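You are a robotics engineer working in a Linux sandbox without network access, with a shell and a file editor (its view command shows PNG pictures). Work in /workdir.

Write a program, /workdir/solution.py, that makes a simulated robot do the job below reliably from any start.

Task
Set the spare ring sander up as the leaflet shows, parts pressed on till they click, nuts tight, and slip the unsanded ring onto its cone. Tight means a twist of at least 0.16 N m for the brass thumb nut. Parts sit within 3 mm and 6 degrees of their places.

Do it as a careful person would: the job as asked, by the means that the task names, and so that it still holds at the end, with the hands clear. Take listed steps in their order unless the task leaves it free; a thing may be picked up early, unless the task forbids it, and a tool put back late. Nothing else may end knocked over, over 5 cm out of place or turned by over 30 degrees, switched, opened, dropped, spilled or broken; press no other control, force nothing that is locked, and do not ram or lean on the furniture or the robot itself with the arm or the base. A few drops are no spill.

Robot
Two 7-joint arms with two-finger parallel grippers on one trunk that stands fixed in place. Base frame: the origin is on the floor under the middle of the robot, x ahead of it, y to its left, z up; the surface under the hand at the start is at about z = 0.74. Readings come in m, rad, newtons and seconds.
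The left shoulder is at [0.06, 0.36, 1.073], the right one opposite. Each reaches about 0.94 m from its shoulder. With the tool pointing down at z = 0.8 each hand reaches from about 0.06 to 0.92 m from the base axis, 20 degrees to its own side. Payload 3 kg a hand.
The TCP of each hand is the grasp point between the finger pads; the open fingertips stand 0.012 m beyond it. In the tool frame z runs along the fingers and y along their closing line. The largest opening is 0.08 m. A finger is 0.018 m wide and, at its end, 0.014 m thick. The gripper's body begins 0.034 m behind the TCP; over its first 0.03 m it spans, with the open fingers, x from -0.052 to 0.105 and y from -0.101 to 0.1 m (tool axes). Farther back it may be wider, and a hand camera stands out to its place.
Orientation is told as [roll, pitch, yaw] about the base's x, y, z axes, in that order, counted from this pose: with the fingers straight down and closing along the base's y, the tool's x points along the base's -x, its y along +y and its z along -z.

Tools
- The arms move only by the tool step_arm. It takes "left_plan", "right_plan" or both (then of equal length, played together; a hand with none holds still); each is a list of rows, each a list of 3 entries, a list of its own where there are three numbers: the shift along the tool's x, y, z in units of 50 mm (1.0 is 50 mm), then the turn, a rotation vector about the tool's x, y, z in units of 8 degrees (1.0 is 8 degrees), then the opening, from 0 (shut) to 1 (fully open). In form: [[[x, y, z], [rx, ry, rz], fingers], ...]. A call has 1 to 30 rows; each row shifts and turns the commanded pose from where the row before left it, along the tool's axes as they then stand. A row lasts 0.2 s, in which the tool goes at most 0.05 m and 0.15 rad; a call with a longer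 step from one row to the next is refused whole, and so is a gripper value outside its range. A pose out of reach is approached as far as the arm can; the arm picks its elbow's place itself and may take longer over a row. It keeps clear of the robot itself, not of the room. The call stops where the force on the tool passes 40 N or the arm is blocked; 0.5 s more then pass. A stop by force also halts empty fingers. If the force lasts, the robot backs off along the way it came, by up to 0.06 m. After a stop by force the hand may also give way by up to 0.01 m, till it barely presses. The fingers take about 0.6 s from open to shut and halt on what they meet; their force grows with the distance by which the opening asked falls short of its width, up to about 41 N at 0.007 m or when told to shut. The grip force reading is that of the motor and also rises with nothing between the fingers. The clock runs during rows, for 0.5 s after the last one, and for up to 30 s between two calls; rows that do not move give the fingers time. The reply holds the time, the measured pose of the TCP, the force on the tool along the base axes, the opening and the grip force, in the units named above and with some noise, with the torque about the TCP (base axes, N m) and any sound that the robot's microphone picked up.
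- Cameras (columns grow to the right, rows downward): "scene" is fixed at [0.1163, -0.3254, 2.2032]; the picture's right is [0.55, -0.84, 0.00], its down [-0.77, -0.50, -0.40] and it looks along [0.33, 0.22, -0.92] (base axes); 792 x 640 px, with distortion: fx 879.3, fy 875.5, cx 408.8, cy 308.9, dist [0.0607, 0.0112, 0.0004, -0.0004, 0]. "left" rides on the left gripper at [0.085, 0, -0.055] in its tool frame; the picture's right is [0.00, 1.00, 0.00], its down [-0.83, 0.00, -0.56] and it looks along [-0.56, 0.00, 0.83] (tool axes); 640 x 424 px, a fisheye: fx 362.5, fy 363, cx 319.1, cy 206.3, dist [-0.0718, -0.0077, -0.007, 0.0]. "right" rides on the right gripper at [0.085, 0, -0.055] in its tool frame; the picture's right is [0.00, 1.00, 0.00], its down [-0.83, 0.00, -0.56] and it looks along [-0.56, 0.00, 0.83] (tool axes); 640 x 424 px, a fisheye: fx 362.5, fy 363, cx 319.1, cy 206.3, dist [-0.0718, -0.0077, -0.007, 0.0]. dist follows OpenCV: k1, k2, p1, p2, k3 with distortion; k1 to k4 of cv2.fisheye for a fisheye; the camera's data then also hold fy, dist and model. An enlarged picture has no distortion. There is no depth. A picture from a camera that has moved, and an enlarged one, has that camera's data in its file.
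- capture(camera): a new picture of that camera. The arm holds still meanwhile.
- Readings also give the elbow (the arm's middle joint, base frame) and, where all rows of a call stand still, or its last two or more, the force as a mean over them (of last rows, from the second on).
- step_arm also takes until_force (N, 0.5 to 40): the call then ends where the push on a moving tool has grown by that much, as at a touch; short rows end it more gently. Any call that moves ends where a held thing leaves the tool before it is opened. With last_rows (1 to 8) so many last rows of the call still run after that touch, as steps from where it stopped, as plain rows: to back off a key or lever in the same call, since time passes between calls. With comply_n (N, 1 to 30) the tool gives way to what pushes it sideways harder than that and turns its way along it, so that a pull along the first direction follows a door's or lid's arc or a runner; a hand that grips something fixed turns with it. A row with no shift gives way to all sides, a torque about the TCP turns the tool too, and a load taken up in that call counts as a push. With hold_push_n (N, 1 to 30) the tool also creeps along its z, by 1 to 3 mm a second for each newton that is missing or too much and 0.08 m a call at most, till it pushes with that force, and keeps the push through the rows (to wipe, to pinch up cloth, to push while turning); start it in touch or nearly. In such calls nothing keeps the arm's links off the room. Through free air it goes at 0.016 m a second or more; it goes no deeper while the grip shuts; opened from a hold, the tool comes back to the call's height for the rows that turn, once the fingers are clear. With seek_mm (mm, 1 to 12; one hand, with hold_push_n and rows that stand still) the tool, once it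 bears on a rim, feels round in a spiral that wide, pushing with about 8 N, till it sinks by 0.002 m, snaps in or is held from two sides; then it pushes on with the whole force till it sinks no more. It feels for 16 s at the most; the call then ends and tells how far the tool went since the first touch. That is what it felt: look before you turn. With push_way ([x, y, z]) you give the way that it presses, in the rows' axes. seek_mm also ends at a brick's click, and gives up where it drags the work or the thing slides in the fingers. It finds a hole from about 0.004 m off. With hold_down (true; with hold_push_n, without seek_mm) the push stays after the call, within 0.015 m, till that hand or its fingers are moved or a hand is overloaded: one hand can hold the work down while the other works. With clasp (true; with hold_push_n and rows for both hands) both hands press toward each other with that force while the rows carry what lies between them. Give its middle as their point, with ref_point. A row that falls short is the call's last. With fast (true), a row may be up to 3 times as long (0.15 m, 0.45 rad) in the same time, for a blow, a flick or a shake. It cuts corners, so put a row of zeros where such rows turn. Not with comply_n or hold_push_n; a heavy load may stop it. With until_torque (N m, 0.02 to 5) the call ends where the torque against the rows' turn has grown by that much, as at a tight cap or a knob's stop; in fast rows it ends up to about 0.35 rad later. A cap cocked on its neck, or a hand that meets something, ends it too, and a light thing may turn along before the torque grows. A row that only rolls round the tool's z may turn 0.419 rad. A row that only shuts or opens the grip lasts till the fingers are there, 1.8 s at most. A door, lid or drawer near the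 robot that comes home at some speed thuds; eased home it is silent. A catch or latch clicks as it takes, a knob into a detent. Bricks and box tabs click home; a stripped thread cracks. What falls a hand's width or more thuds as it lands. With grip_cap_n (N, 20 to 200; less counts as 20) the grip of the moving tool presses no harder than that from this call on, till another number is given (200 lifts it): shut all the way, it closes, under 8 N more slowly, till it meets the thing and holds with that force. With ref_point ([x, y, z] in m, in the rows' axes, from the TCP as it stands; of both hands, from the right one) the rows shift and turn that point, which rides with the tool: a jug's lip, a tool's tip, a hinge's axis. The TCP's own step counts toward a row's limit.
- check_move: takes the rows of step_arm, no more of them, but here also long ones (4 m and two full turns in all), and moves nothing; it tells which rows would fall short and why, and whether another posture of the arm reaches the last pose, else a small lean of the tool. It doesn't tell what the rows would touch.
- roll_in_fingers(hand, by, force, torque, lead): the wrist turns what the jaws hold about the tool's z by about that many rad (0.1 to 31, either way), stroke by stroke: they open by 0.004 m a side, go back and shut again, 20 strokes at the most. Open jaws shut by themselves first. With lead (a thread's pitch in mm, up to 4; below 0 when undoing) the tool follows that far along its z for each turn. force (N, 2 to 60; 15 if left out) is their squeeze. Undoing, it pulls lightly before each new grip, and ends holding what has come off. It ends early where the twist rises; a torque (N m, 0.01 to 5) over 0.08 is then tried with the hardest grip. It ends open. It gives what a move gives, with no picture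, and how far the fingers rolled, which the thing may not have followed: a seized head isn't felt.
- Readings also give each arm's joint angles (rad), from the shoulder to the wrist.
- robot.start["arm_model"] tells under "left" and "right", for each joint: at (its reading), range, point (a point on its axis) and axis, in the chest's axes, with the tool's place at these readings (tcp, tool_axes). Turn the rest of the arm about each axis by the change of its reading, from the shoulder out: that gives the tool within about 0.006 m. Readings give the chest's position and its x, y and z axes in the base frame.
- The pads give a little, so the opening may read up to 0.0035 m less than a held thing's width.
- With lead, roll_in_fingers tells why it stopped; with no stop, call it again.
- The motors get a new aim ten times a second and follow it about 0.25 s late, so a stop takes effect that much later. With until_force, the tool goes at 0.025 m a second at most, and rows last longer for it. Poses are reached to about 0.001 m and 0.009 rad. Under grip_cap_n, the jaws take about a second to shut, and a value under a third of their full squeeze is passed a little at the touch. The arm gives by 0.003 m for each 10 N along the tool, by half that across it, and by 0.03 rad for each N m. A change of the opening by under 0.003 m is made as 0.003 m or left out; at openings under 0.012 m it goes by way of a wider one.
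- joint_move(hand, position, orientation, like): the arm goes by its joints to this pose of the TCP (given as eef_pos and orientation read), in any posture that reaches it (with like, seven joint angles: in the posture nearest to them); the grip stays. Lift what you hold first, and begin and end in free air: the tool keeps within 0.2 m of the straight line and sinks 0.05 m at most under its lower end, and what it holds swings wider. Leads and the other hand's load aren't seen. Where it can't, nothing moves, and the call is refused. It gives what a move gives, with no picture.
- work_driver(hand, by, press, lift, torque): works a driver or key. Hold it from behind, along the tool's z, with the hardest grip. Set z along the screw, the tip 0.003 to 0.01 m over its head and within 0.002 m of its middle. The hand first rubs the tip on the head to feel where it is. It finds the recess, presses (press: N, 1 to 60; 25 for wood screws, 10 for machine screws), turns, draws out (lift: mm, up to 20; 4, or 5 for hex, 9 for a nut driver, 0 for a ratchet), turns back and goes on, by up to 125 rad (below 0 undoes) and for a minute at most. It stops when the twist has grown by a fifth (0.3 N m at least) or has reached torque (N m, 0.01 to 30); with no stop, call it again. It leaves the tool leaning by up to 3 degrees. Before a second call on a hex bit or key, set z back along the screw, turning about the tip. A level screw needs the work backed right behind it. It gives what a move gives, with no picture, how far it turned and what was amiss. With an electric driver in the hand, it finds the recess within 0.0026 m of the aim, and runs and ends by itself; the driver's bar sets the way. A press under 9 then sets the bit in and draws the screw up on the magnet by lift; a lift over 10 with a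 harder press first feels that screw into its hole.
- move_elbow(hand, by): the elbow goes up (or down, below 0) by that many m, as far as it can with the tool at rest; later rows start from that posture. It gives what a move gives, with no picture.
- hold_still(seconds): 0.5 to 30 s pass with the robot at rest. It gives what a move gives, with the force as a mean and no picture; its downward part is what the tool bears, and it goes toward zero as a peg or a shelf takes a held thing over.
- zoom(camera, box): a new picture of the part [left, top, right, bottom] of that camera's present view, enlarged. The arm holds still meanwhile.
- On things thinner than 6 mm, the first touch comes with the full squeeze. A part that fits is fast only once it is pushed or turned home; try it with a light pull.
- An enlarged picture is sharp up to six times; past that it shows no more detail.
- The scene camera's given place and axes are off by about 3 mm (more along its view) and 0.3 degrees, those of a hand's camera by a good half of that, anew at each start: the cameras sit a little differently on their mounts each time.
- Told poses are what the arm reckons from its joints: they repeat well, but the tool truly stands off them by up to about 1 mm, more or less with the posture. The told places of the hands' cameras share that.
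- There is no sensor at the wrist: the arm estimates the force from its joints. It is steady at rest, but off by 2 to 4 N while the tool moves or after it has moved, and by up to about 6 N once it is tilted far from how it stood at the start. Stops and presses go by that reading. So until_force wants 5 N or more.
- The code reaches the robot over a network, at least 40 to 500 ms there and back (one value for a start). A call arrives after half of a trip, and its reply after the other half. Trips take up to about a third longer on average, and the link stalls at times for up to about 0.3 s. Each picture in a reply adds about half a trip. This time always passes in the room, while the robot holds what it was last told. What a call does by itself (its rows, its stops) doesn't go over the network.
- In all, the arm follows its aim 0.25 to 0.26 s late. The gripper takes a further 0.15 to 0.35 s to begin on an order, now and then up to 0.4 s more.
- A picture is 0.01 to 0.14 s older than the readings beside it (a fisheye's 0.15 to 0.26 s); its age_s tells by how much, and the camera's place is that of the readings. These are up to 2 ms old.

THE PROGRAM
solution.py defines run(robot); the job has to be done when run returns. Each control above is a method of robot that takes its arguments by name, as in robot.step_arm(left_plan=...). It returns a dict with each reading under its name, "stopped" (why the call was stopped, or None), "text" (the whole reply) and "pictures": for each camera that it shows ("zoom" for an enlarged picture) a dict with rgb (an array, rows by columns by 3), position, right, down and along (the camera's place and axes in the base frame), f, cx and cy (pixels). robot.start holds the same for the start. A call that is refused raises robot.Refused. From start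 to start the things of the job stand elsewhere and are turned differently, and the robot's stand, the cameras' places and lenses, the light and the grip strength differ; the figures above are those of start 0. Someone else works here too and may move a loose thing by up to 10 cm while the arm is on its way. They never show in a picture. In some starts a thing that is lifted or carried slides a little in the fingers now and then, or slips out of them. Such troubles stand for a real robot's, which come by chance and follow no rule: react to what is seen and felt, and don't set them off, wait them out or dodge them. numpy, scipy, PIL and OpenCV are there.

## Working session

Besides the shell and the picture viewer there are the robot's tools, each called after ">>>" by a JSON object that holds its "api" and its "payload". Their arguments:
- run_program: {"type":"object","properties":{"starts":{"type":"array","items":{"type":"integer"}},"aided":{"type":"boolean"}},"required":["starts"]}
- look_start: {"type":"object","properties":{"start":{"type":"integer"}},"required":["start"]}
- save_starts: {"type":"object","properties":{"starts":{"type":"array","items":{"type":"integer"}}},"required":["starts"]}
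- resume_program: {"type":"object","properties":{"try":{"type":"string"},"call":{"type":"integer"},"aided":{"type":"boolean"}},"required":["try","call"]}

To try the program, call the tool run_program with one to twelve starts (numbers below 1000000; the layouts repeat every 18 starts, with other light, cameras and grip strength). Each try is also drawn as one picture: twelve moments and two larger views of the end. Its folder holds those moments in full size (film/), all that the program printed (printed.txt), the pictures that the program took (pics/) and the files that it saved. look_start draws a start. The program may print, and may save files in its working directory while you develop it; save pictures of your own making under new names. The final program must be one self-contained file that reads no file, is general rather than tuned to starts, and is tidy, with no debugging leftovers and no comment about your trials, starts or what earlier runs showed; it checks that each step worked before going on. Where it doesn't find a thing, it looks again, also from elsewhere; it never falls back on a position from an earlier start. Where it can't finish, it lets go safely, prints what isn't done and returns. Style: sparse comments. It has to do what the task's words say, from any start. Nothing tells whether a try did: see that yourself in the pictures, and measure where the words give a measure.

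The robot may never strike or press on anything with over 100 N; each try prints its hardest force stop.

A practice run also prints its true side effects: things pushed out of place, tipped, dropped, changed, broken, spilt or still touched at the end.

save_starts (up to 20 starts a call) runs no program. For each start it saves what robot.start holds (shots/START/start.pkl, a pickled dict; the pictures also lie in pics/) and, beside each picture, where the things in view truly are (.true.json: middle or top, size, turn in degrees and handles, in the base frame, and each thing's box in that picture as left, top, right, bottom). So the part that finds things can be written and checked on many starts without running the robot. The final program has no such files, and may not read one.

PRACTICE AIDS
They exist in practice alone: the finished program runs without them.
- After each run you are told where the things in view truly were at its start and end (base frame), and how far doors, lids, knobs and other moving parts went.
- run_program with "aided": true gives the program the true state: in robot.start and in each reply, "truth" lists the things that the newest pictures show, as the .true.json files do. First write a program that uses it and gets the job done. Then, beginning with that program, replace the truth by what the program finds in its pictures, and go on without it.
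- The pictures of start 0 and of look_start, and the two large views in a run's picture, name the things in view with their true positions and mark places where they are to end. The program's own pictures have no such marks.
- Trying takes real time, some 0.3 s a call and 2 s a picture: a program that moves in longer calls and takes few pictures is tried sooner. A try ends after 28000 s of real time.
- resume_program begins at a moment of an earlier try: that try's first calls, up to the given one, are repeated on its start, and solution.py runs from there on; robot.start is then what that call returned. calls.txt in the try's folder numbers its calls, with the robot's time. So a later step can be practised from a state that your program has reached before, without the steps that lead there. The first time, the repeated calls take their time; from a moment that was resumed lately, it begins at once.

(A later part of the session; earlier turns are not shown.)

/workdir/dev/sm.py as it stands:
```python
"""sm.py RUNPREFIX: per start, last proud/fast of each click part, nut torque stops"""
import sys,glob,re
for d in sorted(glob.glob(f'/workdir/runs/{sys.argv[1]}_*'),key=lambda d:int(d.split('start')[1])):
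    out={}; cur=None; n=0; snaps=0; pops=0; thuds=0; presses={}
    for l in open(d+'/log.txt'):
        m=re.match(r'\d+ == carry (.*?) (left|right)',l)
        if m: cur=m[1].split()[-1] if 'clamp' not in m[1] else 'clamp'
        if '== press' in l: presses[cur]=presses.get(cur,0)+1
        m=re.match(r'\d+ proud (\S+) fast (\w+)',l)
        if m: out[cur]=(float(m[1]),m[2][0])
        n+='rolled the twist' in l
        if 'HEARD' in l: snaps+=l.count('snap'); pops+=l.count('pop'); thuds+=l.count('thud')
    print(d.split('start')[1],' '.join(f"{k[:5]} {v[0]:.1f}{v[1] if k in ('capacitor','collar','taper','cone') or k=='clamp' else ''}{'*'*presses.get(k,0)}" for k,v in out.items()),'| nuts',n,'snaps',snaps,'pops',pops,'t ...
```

>>> {"api": "run_program", "payload": {"starts": [104,114,115,116,117,118,119,120,121,122,123,124]}}

```text
start 104: the program ran to its end; ended at 1286 s after 438 calls; force stops 0; side effects: none; picture: runs/039_start104/film.png
truly, at the start (base frame, m): blue dust pan middle [0.659, -0.505, 0.758], turned 65.0 degrees; unsanded ring middle [0.562, -0.38, 0.759], turned 90.0 degrees; steel flange middle [0.562, 0.12, 0.765], turned -90.0 degrees; emery drum middle [0.562, 0.305, 0.774], turned -90.0 degrees; hard felt wheel middle [0.562, 0.18, 0.772], turned -90.0 degrees; steel flange middle [0.562, 0.245, 0.765], turned -90.0 degrees; capacitor cover middle [0.905, 0.148, 0.761], turned 108.0 degrees; steel taper middle [0.562, -0.077, 0.76], turned -118.0 degrees; sandpaper cone middle [0.562, -0.23, 0.761], turned 90.0 degrees; brass clamp ring middle [0.562, -0.325, 0.762], turned -180.0 degrees; black locking collar middle [0.562, 0.055, 0.761], turned 0.0 degrees; black capacitor middle [0.751, 0.341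, 0.753], turned -118.0 degrees; brass thumb nut middle [0.781, 0.214, 0.748], turned -68.0 degrees; brass thumb nut middle [0.381, 0.192, 0.748], turned 71.0 degrees
truly, at the end (base frame, m): blue dust pan middle [0.737, -0.196, 0.758], turned 90.0 degrees; unsanded ring middle [0.737, -0.176, 0.828], turned 136.0 degrees; steel flange middle [0.737, 0.16, 0.828], turned 180.0 degrees; emery drum middle [0.737, 0.131, 0.828], turned 0.0 degrees; hard felt wheel middle [0.737, 0.148, 0.828], turned 0.0 degrees; steel flange middle [0.737, 0.116, 0.827], turned -180.0 degrees; capacitor cover middle [0.737, 0.0, 0.923], turned 90.0 degrees; steel taper middle [0.737, -0.166, 0.828], turned 2.0 degrees; sandpaper cone middle [0.737, -0.189, 0.828], turned 12.0 degrees; brass clamp ring middle [0.737, -0.156, 0.828], turned 176.0 degrees; black locking collar middle [0.737, 0.174, 0.828], turned 0.0 degrees; brass thumb nut middle [0.737, 0.037, 0.952], turned -66.0 degrees; brass thumb nut middle [0.737, -0.037, 0.952], turned -106.0 degrees; large plain band middle [0.552, 0.574, 0.745], turned -50.0 degrees; medium plain band middle [0.554, 0.643, 0.745], turned -46.0 degrees
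The sander is set up and the ring is on its cone.

start 114: the program ran to its end; ended at 1263 s after 405 calls; force stops 0; side effects: none; picture: runs/039_start114/film.png
truly, at the start (base frame, m): blue dust pan middle [0.764, -0.341, 0.758], turned -103.0 degrees; unsanded ring middle [0.612, -0.33, 0.759], turned 90.0 degrees; steel flange middle [0.612, 0.17, 0.765], turned -90.0 degrees; emery drum middle [0.612, 0.355, 0.774], turned -90.0 degrees; hard felt wheel middle [0.612, 0.23, 0.772], turned -90.0 degrees; steel flange middle [0.612, 0.295, 0.765], turned -90.0 degrees; capacitor cover middle [0.787, 0.268, 0.761], turned -16.0 degrees; steel taper middle [0.612, -0.027, 0.76], turned -118.0 degrees; sandpaper cone middle [0.612, -0.18, 0.761], turned 90.0 degrees; brass clamp ring middle [0.612, -0.275, 0.762], turned -180.0 degrees; black locking collar middle [0.612, 0.105, 0.761], turned 0.0 degrees; black capacitor middle [0.682, 0.209, 0.753], turned -3.0 degrees; brass thumb nut middle [0.498, 0.316, 0.748], turned -90.0 degrees; brass thumb nut middle [0.628, 0.446, 0.748], turned 107.0 degrees
truly, at the end (base frame, m): blue dust pan middle [0.787, -0.145, 0.758], turned -90.0 degrees; unsanded ring middle [0.787, -0.126, 0.828], turned -46.0 degrees; steel flange middle [0.787, 0.21, 0.828], turned -180.0 degrees; emery drum middle [0.787, 0.181, 0.828], turned 180.0 degrees; hard felt wheel middle [0.787, 0.198, 0.828], turned -180.0 degrees; steel flange middle [0.787, 0.166, 0.828], turned 180.0 degrees; capacitor cover middle [0.786, 0.051, 0.923], turned -89.0 degrees; steel taper middle [0.787, -0.116, 0.828], turned 52.0 degrees; sandpaper cone middle [0.787, -0.139, 0.828], turned 175.0 degrees; brass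 clamp ring middle [0.787, -0.106, 0.828], turned 172.0 degrees; black locking collar middle [0.787, 0.224, 0.828], turned -180.0 degrees; black capacitor middle [0.787, 0.049, 0.919], turned 91.0 degrees; brass thumb nut middle [0.787, 0.013, 0.952], turned 138.0 degrees; brass thumb nut middle [0.787, 0.087, 0.952], turned 8.0 degrees
The sander is set up and the ring is on its cone.

start 115: the program ran to its end; ended at 1132 s after 389 calls; force stops 0; side effects: none; picture: runs/039_start115/film.png
truly, at the start (base frame, m): blue dust pan middle [0.651, -0.475, 0.758], turned -164.0 degrees; unsanded ring middle [0.562, -0.33, 0.759], turned 90.0 degrees; steel flange middle [0.562, 0.17, 0.765], turned -90.0 degrees; emery drum middle [0.562, 0.355, 0.774], turned -90.0 degrees; hard felt wheel middle [0.562, 0.23, 0.772], turned -90.0 degrees; steel flange middle [0.562, 0.295, 0.765], turned -90.0 degrees; capacitor cover middle [0.735, 0.466, 0.761], turned -140.0 degrees; steel taper middle [0.562, -0.027, 0.76], turned -118.0 degrees; sandpaper cone middle [0.562, -0.18, 0.761], turned 90.0 degrees; brass clamp ring middle [0.562, -0.275, 0.762], turned -180.0 degrees; black locking collar middle [0.562, 0.105, 0.761], turned 0.0 degrees; black capacitor middle [0.823, 0.303, 0.753], turned -154.0 degrees; brass thumb nut middle [0.738, 0.311, 0.748], turned -46.0 degrees; brass thumb nut middle [0.673, 0.182, 0.748], turned -178.0 degrees
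truly, at the end (base frame, m): blue dust pan middle [0.738, -0.145, 0.758], turned -90.0 degrees; unsanded ring middle [0.737, -0.126, 0.828], turned 29.0 degrees; steel flange middle [0.737, 0.21, 0.828], turned 0.0 degrees; emery drum middle [0.737, 0.181, 0.828], turned -180.0 degrees; hard felt wheel middle [0.737, 0.198, 0.828], turned -180.0 degrees; steel flange middle [0.737, 0.166, 0.827], turned -180.0 degrees; capacitor cover middle [0.737, 0.051, 0.923], turned -90.0 degrees; steel taper middle [0.737, -0.116, 0.828], turned 179.0 degrees; sandpaper cone middle [0.737, -0.139, 0.828], turned 36.0 degrees; brass clamp ring middle [0.737, -0.106, 0.828], turned 10.0 degrees; black locking collar middle [0.737, 0.224, 0.828], turned 0.0 degrees; brass thumb nut middle [0.737, 0.087, 0.952], turned 94.0 degrees; brass thumb nut middle [0.737, 0.013, 0.952], turned 113.0 degrees; large plain band middle [0.552, 0.624, 0.745], turned -50.0 degrees
The sander is set up and the ring is on its cone.

start 116: the program ran to its end; ended at 1415 s after 426 calls; force stops 0; side effects: none; picture: runs/039_start116/film.png
truly, at the start (base frame, m): blue dust pan middle [0.744, -0.419, 0.758], turned 24.0 degrees; unsanded ring middle [0.612, -0.33, 0.759], turned 90.0 degrees; steel flange middle [0.612, 0.17, 0.765], turned -90.0 degrees; emery drum middle [0.612, 0.355, 0.774], turned -90.0 degrees; hard felt wheel middle [0.612, 0.23, 0.772], turned -90.0 degrees; steel flange middle [0.612, 0.295, 0.765], turned -90.0 degrees; capacitor cover middle [0.812, 0.277, 0.761], turned 141.0 degrees; steel taper middle [0.612, -0.027, 0.76], turned -118.0 degrees; sandpaper cone middle [0.612, -0.18, 0.761], turned 90.0 degrees; brass clamp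 ring middle [0.612, -0.275, 0.762], turned -180.0 degrees; black locking collar middle [0.612, 0.105, 0.761], turned 0.0 degrees; black capacitor middle [0.866, 0.172, 0.753], turned 148.0 degrees; brass thumb nut middle [0.827, 0.389, 0.748], turned 10.0 degrees; brass thumb nut middle [0.501, 0.282, 0.748], turned 45.0 degrees; leaflet middle [0.993, -0.215, 0.873], turned -88.0 degrees
truly, at the end (base frame, m): blue dust pan middle [0.787, -0.145, 0.758], turned 90.0 degrees; unsanded ring middle [0.787, -0.126, 0.828], turned -96.0 degrees; steel flange middle [0.787, 0.21, 0.828], turned -180.0 degrees; emery drum middle [0.787, 0.181, 0.828], turned 0.0 degrees; hard felt wheel middle [0.787, 0.198, 0.828], turned -180.0 degrees; steel flange middle [0.787, 0.166, 0.828], turned 0.0 degrees; capacitor cover middle [0.786, 0.051, 0.923], turned 90.0 degrees; steel taper middle [0.787, -0.116, 0.828], turned 180.0 degrees; sandpaper cone middle [0.787, -0.139, 0.828], turned 177.0 degrees; brass clamp ring middle [0.787, -0.106, 0.828], turned 62.0 degrees; black locking collar middle [0.787, 0.224, 0.828], turned -180.0 degrees; black capacitor middle [0.787, 0.05, 0.918], turned 91.0 degrees; brass thumb nut middle [0.787, 0.087, 0.952], turned 2.0 degrees; brass thumb nut middle [0.787, 0.013, 0.952], turned -142.0 degrees
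The sander is set up and the ring is on its cone.

start 117: the program ran to its end; ended at 1220 s after 424 calls; force stops 0; side effects: none; picture: runs/039_start117/film.png
truly, at the start (base frame, m): blue dust pan middle [0.654, -0.452, 0.758], turned -165.0 degrees; unsanded ring middle [0.562, -0.33, 0.759], turned 90.0 degrees; steel flange middle [0.562, 0.17, 0.765], turned -90.0 degrees; emery drum middle [0.562, 0.355, 0.774], turned -90.0 degrees; hard felt wheel middle [0.562, 0.23, 0.772], turned -90.0 degrees; steel flange middle [0.562, 0.295, 0.765], turned -90.0 degrees; capacitor cover middle [0.797, 0.465, 0.761], turned -71.0 degrees; steel taper middle [0.562, -0.027, 0.76], turned -118.0 degrees; sandpaper cone middle [0.562, -0.18, 0.761], turned 90.0 degrees; brass clamp ring middle [0.562, -0.275, 0.762], turned -180.0 degrees; black locking collar middle [0.562, 0.105, 0.761], turned 0.0 degrees; black capacitor middle [0.632, 0.499, 0.753], turned -162.0 degrees; brass thumb nut middle [0.389, 0.194, 0.748], turned -108.0 degrees; brass thumb nut middle [0.819, 0.128, 0.748], turned -143.0 degrees
truly, at the end (base frame, m): blue dust pan middle [0.737, -0.145, 0.758], turned -90.0 degrees; unsanded ring middle [0.737, -0.126, 0.828], turned 2.0 degrees; emery drum middle [0.737, 0.181, 0.828], turned -180.0 degrees; hard felt wheel middle [0.737, 0.198, 0.828], turned -180.0 degrees; steel flange middle [0.737, 0.166, 0.828], turned 180.0 degrees; capacitor cover middle [0.736, 0.05, 0.923], turned -90.0 degrees; steel taper middle [0.737, -0.116, 0.828], turned 176.0 degrees; sandpaper cone middle [0.737, -0.139, 0.828], turned 4.0 degrees; brass clamp ring middle [0.737, -0.106, 0.828], turned 174.0 degrees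; black locking collar middle [0.737, 0.224, 0.828], turned -180.0 degrees; brass thumb nut middle [0.737, 0.087, 0.952], turned 124.0 degrees; brass thumb nut middle [0.737, 0.013, 0.952], turned -103.0 degrees; large plain band middle [0.552, 0.624, 0.745], turned -50.0 degrees
The sander is set up and the ring is on its cone.

start 118: the program ran to its end; ended at 1559 s after 502 calls; force stops 0; side effects: none; picture: runs/039_start118/film.png
truly, at the start (base frame, m): blue dust pan middle [0.599, -0.497, 0.758], turned 173.0 degrees; unsanded ring middle [0.612, -0.38, 0.759], turned 90.0 degrees; steel flange middle [0.612, 0.12, 0.765], turned -90.0 degrees; emery drum middle [0.612, 0.305, 0.774], turned -90.0 degrees; hard felt wheel middle [0.612, 0.18, 0.772], turned -90.0 degrees; steel flange middle [0.612, 0.245, 0.765], turned -90.0 degrees; capacitor cover middle [0.795, 0.392, 0.761], turned -139.0 degrees; steel taper middle [0.612, -0.077, 0.76], turned -118.0 degrees; sandpaper cone middle [0.612, -0.23, 0.761], turned 90.0 degrees; brass clamp ring middle [0.612, -0.325, 0.762], turned -180.0 degrees; black locking collar middle [0.612, 0.055, 0.761], turned 0.0 degrees; black capacitor middle [0.873, 0.073, 0.753], turned 166.0 degrees; brass thumb nut middle [0.815, 0.17, 0.748], turned -163.0 degrees; brass thumb nut middle [0.736, -0.095, 0.748], turned 0.0 degrees
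truly, at the end (base frame, m): blue dust pan middle [0.787, -0.195, 0.758], turned -90.0 degrees; unsanded ring middle [0.787, -0.175, 0.828], turned 27.0 degrees; steel flange middle [0.787, 0.161, 0.828], turned -180.0 degrees; emery drum middle [0.787, 0.132, 0.828], turned -180.0 degrees; hard felt wheel middle [0.787, 0.149, 0.828], turned -180.0 degrees; steel flange middle [0.787, 0.116, 0.828], turned -180.0 degrees; capacitor cover middle [0.786, 0.001, 0.923], turned -90.0 degrees; steel taper middle [0.787, -0.166, 0.828], turned 180.0 degrees; sandpaper cone middle [0.787, -0.189, 0.828], turned 3.0 degrees; brass clamp ring middle [0.787, -0.156, 0.828], turned 24.0 degrees; black locking collar middle [0.787, 0.174, 0.828], turned 0.0 degrees; brass thumb nut middle [0.787, -0.037, 0.952], turned -59.0 degrees; brass thumb nut middle [0.787, 0.037, 0.952], turned -135.0 degrees
The sander is set up and the ring is on its cone.

start 119: the program ran to its end; ended at 1387 s after 437 calls; force stops 0; side effects: none; picture: runs/039_start119/film.png
truly, at the start (base frame, m): blue dust pan middle [0.661, -0.421, 0.758], turned 71.0 degrees; unsanded ring middle [0.612, -0.28, 0.759], turned 90.0 degrees; steel flange middle [0.612, 0.22, 0.765], turned -90.0 degrees; emery drum middle [0.612, 0.405, 0.774], turned -90.0 degrees; hard felt wheel middle [0.612, 0.28, 0.772], turned -90.0 degrees; steel flange middle [0.612, 0.345, 0.765], turned -90.0 degrees; capacitor cover middle [0.849, 0.43, 0.761], turned 175.0 degrees; steel taper middle [0.612, 0.023, 0.76], turned -118.0 degrees; sandpaper cone middle [0.612, -0.13, 0.761], turned 90.0 degrees; brass clamp ring middle [0.612, -0.225, 0.762], turned -180.0 degrees; black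 locking collar middle [0.612, 0.155, 0.761], turned 0.0 degrees; black capacitor middle [0.812, 0.233, 0.753], turned -109.0 degrees; brass thumb nut middle [0.461, 0.263, 0.748], turned -90.0 degrees; brass thumb nut middle [0.731, 0.322, 0.748], turned 125.0 degrees
truly, at the end (base frame, m): blue dust pan middle [0.787, -0.095, 0.758], turned -90.0 degrees; unsanded ring middle [0.787, -0.075, 0.828], turned -178.0 degrees; steel flange middle [0.787, 0.26, 0.828], turned 0.0 degrees; emery drum middle [0.787, 0.231, 0.828], turned 0.0 degrees; hard felt wheel middle [0.787, 0.248, 0.828], turned 0.0 degrees; steel flange middle [0.787, 0.216, 0.828], turned 0.0 degrees; capacitor cover middle [0.787, 0.101, 0.923], turned 90.0 degrees; steel taper middle [0.787, -0.066, 0.828], turned 180.0 degrees; sandpaper cone middle [0.787, -0.089, 0.828], turned 123.0 degrees; brass clamp ring middle [0.787, -0.056, 0.828], turned 174.0 degrees; black locking collar middle [0.787, 0.274, 0.828], turned -180.0 degrees; black capacitor middle [0.787, 0.1, 0.919], turned 90.0 degrees; brass thumb nut middle [0.787, 0.063, 0.952], turned 178.0 degrees; brass thumb nut middle [0.787, 0.137, 0.952], turned 27.0 degrees
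The sander is set up and the ring is on its cone.

start 120: the program ran to its end; ended at 1266 s after 402 calls; force stops 0; side effects: none; picture: runs/039_start120/film.png
truly, at the start (base frame, m): blue dust pan middle [0.75, -0.517, 0.758], turned 129.0 degrees; unsanded ring middle [0.612, -0.38, 0.759], turned 90.0 degrees; steel flange middle [0.612, 0.12, 0.765], turned -90.0 degrees; emery drum middle [0.612, 0.305, 0.774], turned -90.0 degrees; hard felt wheel middle [0.612, 0.18, 0.772], turned -90.0 degrees; steel flange middle [0.612, 0.245, 0.765], turned -90.0 degrees; capacitor cover middle [0.73, 0.256, 0.761], turned -89.0 degrees; steel taper middle [0.612, -0.077, 0.76], turned -118.0 degrees; sandpaper cone middle [0.612, -0.23, 0.761], turned 90.0 degrees; brass clamp ring middle [0.612, -0.325, 0.762], turned -180.0 degrees; black locking collar middle [0.612, 0.055, 0.761], turned 0.0 degrees; black capacitor middle [0.7, 0.349, 0.753], turned -14.0 degrees; brass thumb nut middle [0.805, 0.193, 0.748], turned 32.0 degrees; brass thumb nut middle [0.525, 0.346, 0.748], turned -123.0 degrees
truly, at the end (base frame, m): blue dust pan middle [0.788, -0.195, 0.758], turned 90.0 degrees; unsanded ring middle [0.787, -0.176, 0.828], turned -167.0 degrees; steel flange middle [0.787, 0.16, 0.828], turned -180.0 degrees; emery drum middle [0.787, 0.131, 0.828], turned 0.0 degrees; hard felt wheel middle [0.787, 0.148, 0.828], turned -180.0 degrees; steel flange middle [0.787, 0.116, 0.828], turned 0.0 degrees; capacitor cover middle [0.787, 0.001, 0.923], turned -90.0 degrees; steel taper middle [0.787, -0.166, 0.828], turned 178.0 degrees; sandpaper cone middle [0.787, -0.189, 0.828], turned 176.0 degrees; brass clamp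 ring middle [0.787, -0.156, 0.828], turned 6.0 degrees; black locking collar middle [0.787, 0.174, 0.828], turned -180.0 degrees; black capacitor middle [0.787, 0.0, 0.918], turned 91.0 degrees; brass thumb nut middle [0.787, 0.037, 0.952], turned 128.0 degrees; brass thumb nut middle [0.787, -0.037, 0.952], turned 7.0 degrees
The sander is set up and the ring is on its cone.

start 121: the program ran to its end; ended at 1358 s after 465 calls; force stops 0; side effects: none; picture: runs/039_start121/film.png
truly, at the start (base frame, m): blue dust pan middle [0.727, -0.54, 0.758], turned -100.0 degrees; unsanded ring middle [0.562, -0.43, 0.759], turned 90.0 degrees; steel flange middle [0.562, 0.07, 0.765], turned -90.0 degrees; emery drum middle [0.562, 0.255, 0.774], turned -90.0 degrees; hard felt wheel middle [0.562, 0.13, 0.772], turned -90.0 degrees; steel flange middle [0.562, 0.195, 0.765], turned -90.0 degrees; capacitor cover middle [0.849, 0.163, 0.761], turned 14.0 degrees; steel taper middle [0.562, -0.127, 0.76], turned -118.0 degrees; sandpaper cone middle [0.562, -0.28, 0.761], turned 90.0 degrees; brass clamp ring middle [0.562, -0.375, 0.762], turned -180.0 degrees; black locking collar middle [0.562, 0.005, 0.761], turned 0.0 degrees; black capacitor middle [0.822, 0.243, 0.753], turned 38.0 degrees; brass thumb nut middle [0.841, 0.328, 0.748], turned 73.0 degrees; brass thumb nut middle [0.707, 0.076, 0.748], turned -70.0 degrees
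truly, at the end (base frame, m): blue dust pan middle [0.738, -0.245, 0.758], turned -90.0 degrees; unsanded ring middle [0.737, -0.226, 0.828], turned 43.0 degrees; steel flange middle [0.737, 0.11, 0.828], turned 0.0 degrees; emery drum middle [0.737, 0.081, 0.828], turned 0.0 degrees; hard felt wheel middle [0.737, 0.098, 0.828], turned 0.0 degrees; capacitor cover middle [0.738, -0.049, 0.923], turned -90.0 degrees; steel taper middle [0.737, -0.216, 0.828], turned 179.0 degrees; sandpaper cone middle [0.737, -0.239, 0.828], turned 177.0 degrees; brass clamp ring middle [0.737, -0.206, 0.828], turned 174.0 degrees; black locking collar middle [0.737, 0.124, 0.828], turned 0.0 degrees; black capacitor middle [0.737, -0.05, 0.918], turned 91.0 degrees; brass thumb nut middle [0.737, -0.087, 0.952], turned -42.0 degrees; brass thumb nut middle [0.737, -0.013, 0.952], turned 66.0 degrees; large plain band middle [0.552, 0.524, 0.745], turned -50.0 degrees; medium plain band middle [0.554, 0.593, 0.745], turned -46.0 degrees; largest beaded band middle [0.554, 0.666, 0.747], turned -111.0 degrees
capacitor: it slipped out of the fingers
capacitor: it slipped out of the fingers
The sander is set up and the ring is on its cone.

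start 122: the program ran to its end; ended at 1434 s after 452 calls; force stops 0; side effects: none; picture: runs/039_start122/film.png
truly, at the start (base frame, m): blue dust pan middle [0.659, -0.505, 0.758], turned 65.0 degrees; unsanded ring middle [0.562, -0.38, 0.759], turned 90.0 degrees; steel flange middle [0.562, 0.12, 0.765], turned -90.0 degrees; emery drum middle [0.562, 0.305, 0.774], turned -90.0 degrees; hard felt wheel middle [0.562, 0.18, 0.772], turned -90.0 degrees; steel flange middle [0.562, 0.245, 0.765], turned -90.0 degrees; capacitor cover middle [0.905, 0.148, 0.761], turned 108.0 degrees; steel taper middle [0.562, -0.077, 0.76], turned -118.0 degrees; sandpaper cone middle [0.562, -0.23, 0.761], turned 90.0 degrees; brass clamp ring middle [0.562, -0.325, 0.762], turned -180.0 degrees; black locking collar middle [0.562, 0.055, 0.761], turned 0.0 degrees; black capacitor middle [0.751, 0.341, 0.753], turned -118.0 degrees; brass thumb nut middle [0.781, 0.214, 0.748], turned -68.0 degrees; brass thumb nut middle [0.381, 0.192, 0.748], turned 71.0 degrees; leaflet middle [0.918, -0.377, 0.873], turned -97.0 degrees
truly, at the end (base frame, m): blue dust pan middle [0.738, -0.195, 0.758], turned 90.0 degrees; unsanded ring middle [0.737, -0.176, 0.828], turned -24.0 degrees; steel flange middle [0.737, 0.16, 0.828], turned -180.0 degrees; emery drum middle [0.737, 0.131, 0.828], turned 0.0 degrees; hard felt wheel middle [0.737, 0.148, 0.828], turned -180.0 degrees; steel flange middle [0.737, 0.116, 0.828], turned -180.0 degrees; capacitor cover middle [0.738, 0.001, 0.923], turned -90.0 degrees; steel taper middle [0.737, -0.166, 0.828], turned 0.0 degrees; sandpaper cone middle [0.737, -0.189, 0.828], turned 178.0 degrees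; brass clamp ring middle [0.737, -0.156, 0.828], turned 13.0 degrees; black locking collar middle [0.737, 0.174, 0.828], turned -180.0 degrees; brass thumb nut middle [0.737, 0.037, 0.952], turned 28.0 degrees; brass thumb nut middle [0.737, -0.037, 0.952], turned -94.0 degrees; large plain band middle [0.552, 0.574, 0.745], turned -50.0 degrees; medium plain band middle [0.554, 0.643, 0.745], turned -46.0 degrees
The sander is set up and the ring is on its cone.

start 123: the program ran to its end; ended at 1228 s after 406 calls; force stops 0; side effects: none; picture: runs/039_start123/film.png
truly, at the start (base frame, m): blue dust pan middle [0.734, -0.508, 0.758], turned -80.0 degrees; unsanded ring middle [0.562, -0.38, 0.759], turned 90.0 degrees; steel flange middle [0.562, 0.12, 0.765], turned -90.0 degrees; emery drum middle [0.562, 0.305, 0.774], turned -90.0 degrees; hard felt wheel middle [0.562, 0.18, 0.772], turned -90.0 degrees; steel flange middle [0.562, 0.245, 0.765], turned -90.0 degrees; capacitor cover middle [0.754, 0.335, 0.761], turned -68.0 degrees; steel taper middle [0.562, -0.077, 0.76], turned -118.0 degrees; sandpaper cone middle [0.562, -0.23, 0.761], turned 90.0 degrees; brass clamp ring middle [0.562, -0.325, 0.762], turned -180.0 degrees; black locking collar middle [0.562, 0.055, 0.761], turned 0.0 degrees; black capacitor middle [0.508, 0.436, 0.753], turned -15.0 degrees; brass thumb nut middle [0.787, 0.202, 0.748], turned -81.0 degrees; brass thumb nut middle [0.843, 0.118, 0.748], turned 133.0 degrees; largest turquoise ring middle [0.612, 0.548, 0.746], turned -66.0 degrees
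truly, at the end (base frame, m): blue dust pan middle [0.738, -0.194, 0.758], turned -90.0 degrees; unsanded ring middle [0.737, -0.176, 0.828], turned -166.0 degrees; steel flange middle [0.737, 0.16, 0.828], turned -180.0 degrees; emery drum middle [0.737, 0.131, 0.828], turned -180.0 degrees; hard felt wheel middle [0.737, 0.148, 0.828], turned -180.0 degrees; steel flange middle [0.737, 0.116, 0.827], turned -180.0 degrees; capacitor cover middle [0.736, 0.001, 0.923], turned -90.0 degrees; steel taper middle [0.737, -0.166, 0.828], turned 176.0 degrees; sandpaper cone middle [0.737, -0.189, 0.828], turned 177.0 degrees; brass clamp ring middle [0.737, -0.156, 0.828], turned 20.0 degrees; black locking collar middle [0.737, 0.174, 0.828], turned 0.0 degrees; brass thumb nut middle [0.737, 0.037, 0.952], turned -109.0 degrees; brass thumb nut middle [0.737, -0.037, 0.952], turned 163.0 degrees; large plain band middle [0.552, 0.574, 0.745], turned -50.0 degrees
The sander is set up and the ring is on its cone.

start 124: the program ran to its end; ended at 1514 s after 481 calls; force stops 0; side effects: none; picture: runs/039_start124/film.png
truly, at the start (base frame, m): blue dust pan middle [0.712, -0.455, 0.758], turned 137.0 degrees; unsanded ring middle [0.562, -0.43, 0.759], turned 90.0 degrees; steel flange middle [0.562, 0.07, 0.765], turned -90.0 degrees; emery drum middle [0.562, 0.255, 0.774], turned -90.0 degrees; hard felt wheel middle [0.562, 0.13, 0.772], turned -90.0 degrees; steel flange middle [0.562, 0.195, 0.765], turned -90.0 degrees; capacitor cover middle [0.867, 0.352, 0.761], turned 45.0 degrees; steel taper middle [0.562, -0.127, 0.76], turned -118.0 degrees; sandpaper cone middle [0.562, -0.28, 0.761], turned 90.0 degrees;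 brass clamp ring middle [0.562, -0.375, 0.762], turned -180.0 degrees; black locking collar middle [0.562, 0.005, 0.761], turned 0.0 degrees; black capacitor middle [0.499, 0.364, 0.753], turned 119.0 degrees; brass thumb nut middle [0.635, 0.055, 0.748], turned 125.0 degrees; brass thumb nut middle [0.613, 0.406, 0.748], turned 163.0 degrees; leaflet middle [0.943, -0.351, 0.873], turned -89.0 degrees
truly, at the end (base frame, m): blue dust pan middle [0.738, -0.246, 0.758], turned -90.0 degrees; unsanded ring middle [0.737, -0.226, 0.827], turned 101.0 degrees; steel flange middle [0.737, 0.111, 0.828], turned 0.0 degrees; emery drum middle [0.737, 0.081, 0.828], turned -180.0 degrees; hard felt wheel middle [0.737, 0.099, 0.828], turned -180.0 degrees; steel flange middle [0.737, 0.066, 0.827], turned 179.0 degrees; capacitor cover middle [0.738, -0.051, 0.923], turned -90.0 degrees; steel taper middle [0.737, -0.216, 0.828], turned 175.0 degrees; sandpaper cone middle [0.737, -0.239, 0.828], turned 176.0 degrees; brass clamp ring middle [0.737, -0.206, 0.828], turned 178.0 degrees; black locking collar middle [0.737, 0.124, 0.828], turned 0.0 degrees; black capacitor middle [0.737, -0.05, 0.918], turned 90.0 degrees; brass thumb nut middle [0.737, -0.087, 0.952], turned 96.0 degrees; brass thumb nut middle [0.737, -0.013, 0.952], turned -83.0 degrees; large plain band middle [0.552, 0.524, 0.745], turned -50.0 degrees; medium plain band middle [0.554, 0.593, 0.745], turned -46.0 degrees
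dust pan: it does not go on
The sander is set up and the ring is on its cone.
```

```bash
cd /workdir; cp -r src src_039; python dev/sm.py 039; grep -v " fit \| identify \| off " runs/039_start124/log.txt | cut -c1-170 | awk '/== carry dust pan/{f=1} /== carry steel taper/{if(f)exit} f' | head -60; grep -c "== rake" runs/039*/log.txt | tr '\n' ' '; grep -h "slid before" runs/03[89]*/log.txt | wc -l
```

```text
104 capac -2.2T cover -1.2 nut -7.1 flang -0.2 drum 0.7 wheel -0.1 colla -0.5T pan 1.5 taper 1.6T cone 0.5T* clamp 0.5T ring -0.6 | nuts 2 snaps 5 pops 0 thuds 0
114 capac 0.0T cover 0.9 nut -7.3 flang 0.6 drum 0.8 wheel 0.3 colla -0.0T pan -0.5 taper 1.5T cone 0.3T* clamp 0.3T ring -0.7 | nuts 2 snaps 5 pops 0 thuds 0
115 capac -0.5T cover -0.3 nut -8.1 flang -0.0 drum -0.1 wheel 0.1 colla -0.2T pan 0.0 taper 0.6T cone 0.6T* clamp 0.2T ring -0.9 | nuts 2 snaps 5 pops 0 thuds 0
116 capac -0.9T cover -0.3 nut -7.2 flang 0.2 drum 0.5 wheel 0.1 colla -0.2T pan 0.1 taper 1.2T cone 1.0T* clamp 0.6T ring -0.5 | nuts 2 snaps 5 pops 0 thuds 0
117 capac -0.9T cover -0.1 nut -6.8 flang 0.4 drum 0.1 wheel 0.2 colla 0.1T pan -0.6 taper 0.7T cone 0.3T* clamp 0.4T ring -0.8 | nuts 2 snaps 5 pops 0 thuds 0
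118 capac -1.5T cover 0.1 nut -7.8 flang 0.5 drum 0.1 wheel 0.3 colla -0.2T pan -0.2 taper 0.9T cone -0.2T* clamp 0.5T ring -0.5 | nuts 2 snaps 5 pops 0 thuds 0
119 capac -0.8T cover -0.6 nut -7.7 flang -0.1 drum 0.7 wheel 0.3 colla 0.2T pan -0.3 taper 1.2T cone 0.8T* clamp 0.4T ring -0.5 | nuts 2 snaps 5 pops 0 thuds 0
120 capac -1.0T cover 0.1 nut -7.4 flang 0.1 drum -0.0 wheel 0.3 colla -0.3T pan 0.4 taper 1.7T cone 0.9T* clamp 0.5T ring -0.5 | nuts 2 snaps 5 pops 0 thuds 0
121 capac -1.0T cover 0.1 nut -6.6 flang 0.3 drum 2.0 wheel 0.4 colla 0.1T pan 0.0 taper 1.2T cone 0.6T* clamp 0.9T ring 0.0 | nuts 2 snaps 5 pops 0 thuds 1
122 capac -1.7T cover 0.5 nut -6.1 flang 0.3 drum 0.2 wheel 0.6 colla -0.1T pan -0.2 taper 1.9T cone 0.8T* clamp 2.8T* ring 0.0 | nuts 2 snaps 5 pops 0 thuds 0
123 capac -1.0T cover -1.1 nut -7.2 flang 0.3 drum 0.3 wheel 0.5 colla -0.3T pan 0.4 taper 1.4T cone 0.2T* clamp 0.5T ring -0.7 | nuts 2 snaps 5 pops 0 thuds 0
124 capac -0.9T cover 0.2 nut -7.5 flang 0.7 drum 0.6 wheel 0.7 colla 0.5T pan -0.5 taper 1.9T cone 0.7T* clamp 0.4T* ring 0.7 | nuts 2 snaps 5 pops 0 thuds 0
1042 == carry dust pan right 137/0 > 90/-0 True 0.50
1065 approach left 0.28 side [-0.09 -0.43 -0.01] of 10 F [-1.00 -0.60 -1.90] False
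1069 gripped 3.10 for 2.80
1078 approach left 14.8 side [0.00 -0.21 -0.02] of 8 F [-0.30 0.90 0.10] True
1080 approach left 14.9 side [0.70 -0.50 -0.07] of 8 F [-0.30 0.00 -2.20] True
1099 felt 17.5 [-3.73 -5.68 16.9]
1100 approach left 19.0 side [0.30 0.30 0.00] of 10 F [0.00 0.70 -0.60] True
1102 approach left 19.1 side [0.80 -0.10 0.00] of 10 F [-1.00 -1.30 -3.00] True
1112 STOPPED stopped in row 3 (right hand): it sank and bears again, or is held from two sides; the commanded pose is now the measured one
1112 felt 17.2 [1.57 -1.08 16.3]
1113 approach left 18.7 side [0.00 0.00 0.00] of 10 F [-0.10 -0.60 -0.40] True
1115 approach left 18.7 side [0.00 0.00 0.00] of 10 F [-0.90 -0.90 -0.30] True
1122 approach left 12.7 side [1.41 -0.63 -0.00] of 8 F [-2.60 1.90 -0.70] True
1123 approach left 12.7 side [-0.40 0.30 0.00] of 8 F [0.00 -0.50 0.10] True
1134 STOPPED stopped in row 3 (right hand): it sank and bears again, or is held from two sides; the commanded pose is now the measured one
1134 felt 14.9 [1.45 -2.80 15.4]
1136 approach left 16.4 side [0.10 0.00 0.00] of 10 F [0.40 -0.20 -0.40] True
1137 approach left 16.4 side [0.00 0.00 0.00] of 10 F [1.00 -0.30 -0.10] True
1146 STOPPED stopped in row 3 (right hand): it sank and bears again, or is held from two sides; the commanded pose is now the measured one
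1146 felt 14.0 [-4.35 -4.30 15.3]
1147 approach left 15.6 side [0.70 0.00 0.00] of 10 F [3.50 -0.10 -2.20] True
1149 approach left 15.6 side [-0.30 0.00 0.00] of 10 F [2.40 1.70 -1.60] True
1156 approach left 10.2 side [-0.53 0.80 0.00] of 8 F [-0.80 1.10 5.80] True
1158 approach left 10.2 side [-0.40 -0.10 0.00] of 8 F [0.30 -0.60 -2.30] True
1171 STOPPED stopped in row 3 (right hand): it sank and bears again, or is held from two sides; the commanded pose is now the measured one
1171 felt 12.2 [-4.51 -4.23 14.1]
1172 approach left 13.3 side [0.50 0.00 0.00] of 10 F [5.50 1.50 -0.90] True
1174 approach left 13.2 side [0.20 0.00 0.00] of 10 F [2.40 0.90 0.90] True
1192 felt 10.9 [0.99 -0.33 13.7]
1194 approach left 12.4 side [0.00 -0.10 0.00] of 10 F [-1.40 -1.10 -1.60] True
1196 approach left 12.4 side [0.10 -0.10 0.00] of 10 F [-1.10 0.10 -0.80] True
1198 TROUBLE dust pan it does not go on
1210 approach left -0.61 side [-0.29 -0.55 -0.06] of 10 F [-0.60 1.00 -3.20] False
1212 approach left 2.14 side [0.30 0.02 -0.00] of 6 F [0.20 -0.50 -2.30] True
1214 approach left 2.14 side [0.10 0.10 0.00] of 6 F [0.30 -0.70 -1.50] True
1217 == find dust pan
1225 == carry dust pan right 60/15 > 0/15 True 0.21
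1246 approach left -0.63 side [0.32 -0.40 -0.00] of 10 F [2.00 0.80 -1.80] False
1250 gripped 3.10 for 2.80
1262 approach left 0.21 side [-0.36 -0.39 -0.00] of 8 F [-0.30 -0.90 -3.20] False
1264 approach left 1.31 side [-0.21 -0.51 0.00] of 10 F [0.00 0.00 1.70] False
1264 in -0.24 clicks 0
1268 proud -0.49 fast False
runs/039_start104/log.txt:1 runs/039_start114/log.txt:0 runs/039_start115/log.txt:0 runs/039_start116/log.txt:1 runs/039_start117/log.txt:1 runs/039_start118/log.txt:2 runs/039_start119/log.txt:1 runs/039_start120/log.txt:0 runs/039_start121/log.txt:0 runs/039_start122/log.txt:1 runs/039_start123/log.txt:1 runs/039_start124/log.txt:0 2
```

```bash
cd /workdir; awk '$1>=1065 && $1<=1125' runs/039_start124/calls.log | sed 's/ elbow \[[^]]*\]//; s/right joints allow[^]]*//' | cut -c1-260;  awk '$1>=1042 && $1<=1125' runs/039_start124/log.txt | grep " fit " | cut -c1-180; ls runs/039_start124/film
```

```text
1065 292 r [674.7 -495.3 767.9] 137/-0 F [-1.00 -0.60 -1.90] op 12.5 q [-0.36 0.72 0.14 1.87 -0.18 0.56 -2.49] room 0.96 W 1353 []]
1067 293 r [674.7 -495.3 768.0] 137/0 F [-2.00 -0.40 0.20] op 3.10 q [-0.36 0.72 0.14 1.87 -0.18 0.56 -2.49] room 0.96 W 1355 []]
1069 294 r [674.6 -495.2 768.0] 137/0 F [-1.60 -0.50 -1.60] op 3.10 q [-0.36 0.72 0.14 1.87 -0.18 0.56 -2.49] room 0.96 W 1357 []]
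1071 295 r [674.7 -496.0 828.1] 137/-0 F [0.90 0.90 -3.10] op 3.10 q [-0.38 0.59 0.17 1.90 -0.16 0.66 -2.50] room 0.98 W 1359 []]
1071 off [-0.12 -1.11 0.51] 0.05
1074 296 r [684.4 -260.6 790.6] 90/0 F [0.10 -0.30 1.80] op 1.80 q [0.12 0.67 0.04 1.88 -0.04 0.59 -1.38] room 1.06 W 1363 []]
1074 297 picture
1076 298 r [685.1 -244.1 785.7] 90/0 F [-5.10 -3.50 16.1] op 1.80 q [0.14 0.69 0.04 1.85 -0.05 0.61 -1.36] room 1.10 W 1367 []]
1078 299 r [685.1 -244.3 785.6] 90/0 F [-0.30 0.90 0.10] op 1.80 q [0.14 0.69 0.04 1.85 -0.05 0.62 -1.36] room 1.12 W 1369 [] stopped in row 6 (right hand): the force on the tool changed by as much as was asked; the commanded pose now lies on the row's line, a
1080 300 r [685.8 -244.8 785.6] 91/0 F [-0.30 0.00 -2.20] op 1.80 q [0.14 0.69 0.04 1.84 -0.05 0.62 -1.36] room 1.11 W 1371 [] stopped in row 5 (right hand): the force on the tool changed by as much as was asked; the commanded pose now lies on the row's line, 
1080 301 picture
1099 302 r [680.7 -248.7 784.5] 91/0 F [5.50 0.60 7.00] op 2.10 q [0.12 0.68 0.06 1.87 -0.07 0.59 -1.36] room 1.06 W 1392 [] the right tool went since the first touch: [-0.0049, -0.004, -0.001]]
1100 303 r [681.0 -248.4 784.5] 90/0 F [0.00 0.70 -0.60] op 1.80 q [0.12 0.68 0.06 1.88 -0.07 0.58 -1.35] room 1.03 W 1394 [] stopped in row 4 (right hand): the force on the tool changed by as much as was asked; the commanded pose now lies on the row's line, a
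1102 304 r [681.8 -248.5 784.6] 90/0 F [-1.00 -1.30 -3.00] op 1.80 q [0.12 0.68 0.06 1.87 -0.07 0.59 -1.35] room 1.04 W 1396 [] stopped in row 3 (right hand): the force on the tool changed by as much as was asked; the commanded pose now lies on the row's line,
1102 305 picture
1112 306 r [686.0 -244.1 783.9] 90/1 F [-0.20 0.20 -1.00] op 1.80 q [0.13 0.70 0.06 1.85 -0.08 0.61 -1.33] room 1.09 W 1407 [] the right tool went since the first touch: [0.0036, 0.0043, -0.0005] stopped in row 3 (right hand): it sank and bears again, or is he
1113 307 r [686.0 -244.1 783.9] 90/1 F [-0.10 -0.60 -0.40] op 1.80 q [0.13 0.70 0.06 1.85 -0.08 0.61 -1.33] room 1.09 W 1409 [] stopped in row 3 (right hand): the force on the tool changed by as much as was asked; the commanded pose now lies on the row's line,
1115 308 r [686.0 -244.1 783.9] 90/1 F [-0.90 -0.90 -0.30] op 1.80 q [0.12 0.70 0.06 1.85 -0.09 0.61 -1.33] room 1.09 W 1410 [] stopped in row 4 (right hand): the force on the tool changed by as much as was asked; the commanded pose now lies on the row's line,
1115 309 picture
1117 310 r [686.2 -244.0 789.0] 90/1 F [1.00 0.90 -3.30] op 1.80 q [0.12 0.69 0.06 1.85 -0.08 0.62 -1.33] room 1.11 W 1414 []]
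1117 311 picture
1120 312 r [686.0 -243.9 783.8] 90/3 F [-2.00 -0.80 6.30] op 1.80 q [0.15 0.70 0.04 1.84 -0.12 0.62 -1.30] room 1.11 W 1418 []]
1122 313 r [686.0 -244.0 783.8] 90/3 F [-2.60 1.90 -0.70] op 1.80 q [0.15 0.70 0.04 1.84 -0.12 0.61 -1.30] room 1.11 W 1420 [] stopped in row 5 (right hand): the force on the tool changed by as much as was asked; the commanded pose now lies on the row's line, 
1123 314 r [685.6 -243.7 783.8] 90/3 F [0.00 -0.50 0.10] op 1.80 q [0.15 0.70 0.04 1.84 -0.12 0.62 -1.30] room 1.11 W 1422 [] stopped in row 4 (right hand): the force on the tool changed by as much as was asked; the commanded pose now lies on the row's line, a
1123 315 picture
1042 fit locking collar [282] share 0.89 moved [0.07 0.72 0.51] [0.08 -0.01 -0.00 0.00 0.00 0.00] at [737.5 125.5 827.3] -69.3
1057 fit BRACKETS [286 288] share 0.53 moved [-0.51 0.10 -0.55] [0.00 0.00 0.08 0.00 -0.01 0.00] at [737.0 -50.5 738.4] 0.27
1061 fit dust pan [290] share 0.97 moved [-0.75 0.24 -0.18] [0.00 0.00 0.00 -0.00 -0.00 -0.00] at [711.4 -455.7 757.1] 47.0
1074 fit dust pan [297] share 0.64 moved [2.75 0.11 0.70] [0.45 -0.21 0.17 0.00 0.00 0.00] at [738.3 -263.7 780.0] -0.12
1074 fit dust pan [297] share 0.61 moved [1.71 0.14 6.94] [0.05 1.31 0.07 0.00 0.00 -0.00] at [738.2 -262.7 773.4] -0.02
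1080 fit dust pan [301] share 0.69 moved [-0.29 0.01 -0.62] [0.77 -2.89 -0.07 0.00 -0.00 0.00] at [739.2 -246.9 774.9] 0.53
1102 fit dust pan [305] share 0.70 moved [-0.10 0.00 -0.21] [0.02 -0.08 -0.01 0.00 -0.00 0.00] at [735.5 -250.5 775.0] 0.11
1115 fit dust pan [309] share 0.69 moved [-0.01 0.02 -0.06] [0.02 -0.04 0.00 0.00 -0.00 -0.00] at [739.7 -246.1 774.1] 0.29
1117 fit dust pan [311] share 0.67 moved [-0.28 0.10 1.05] [-0.95 0.13 0.10 0.00 -0.00 -0.00] at [739.6 -246.2 777.3] 0.20
1123 fit dust pan [315] share 0.71 moved [-0.41 0.03 0.49] [-0.05 -1.42 -0.17 0.00 -0.00 -0.00] at [738.8 -245.2 771.5] 0.35
00_0s.png
01_23s.png
02_72s.png
03_118s.png
04_171s.png
05_231s.png
06_328s.png
07_503s.png
08_740s.png
09_950s.png
10_1323s.png
11_1514s.png
```

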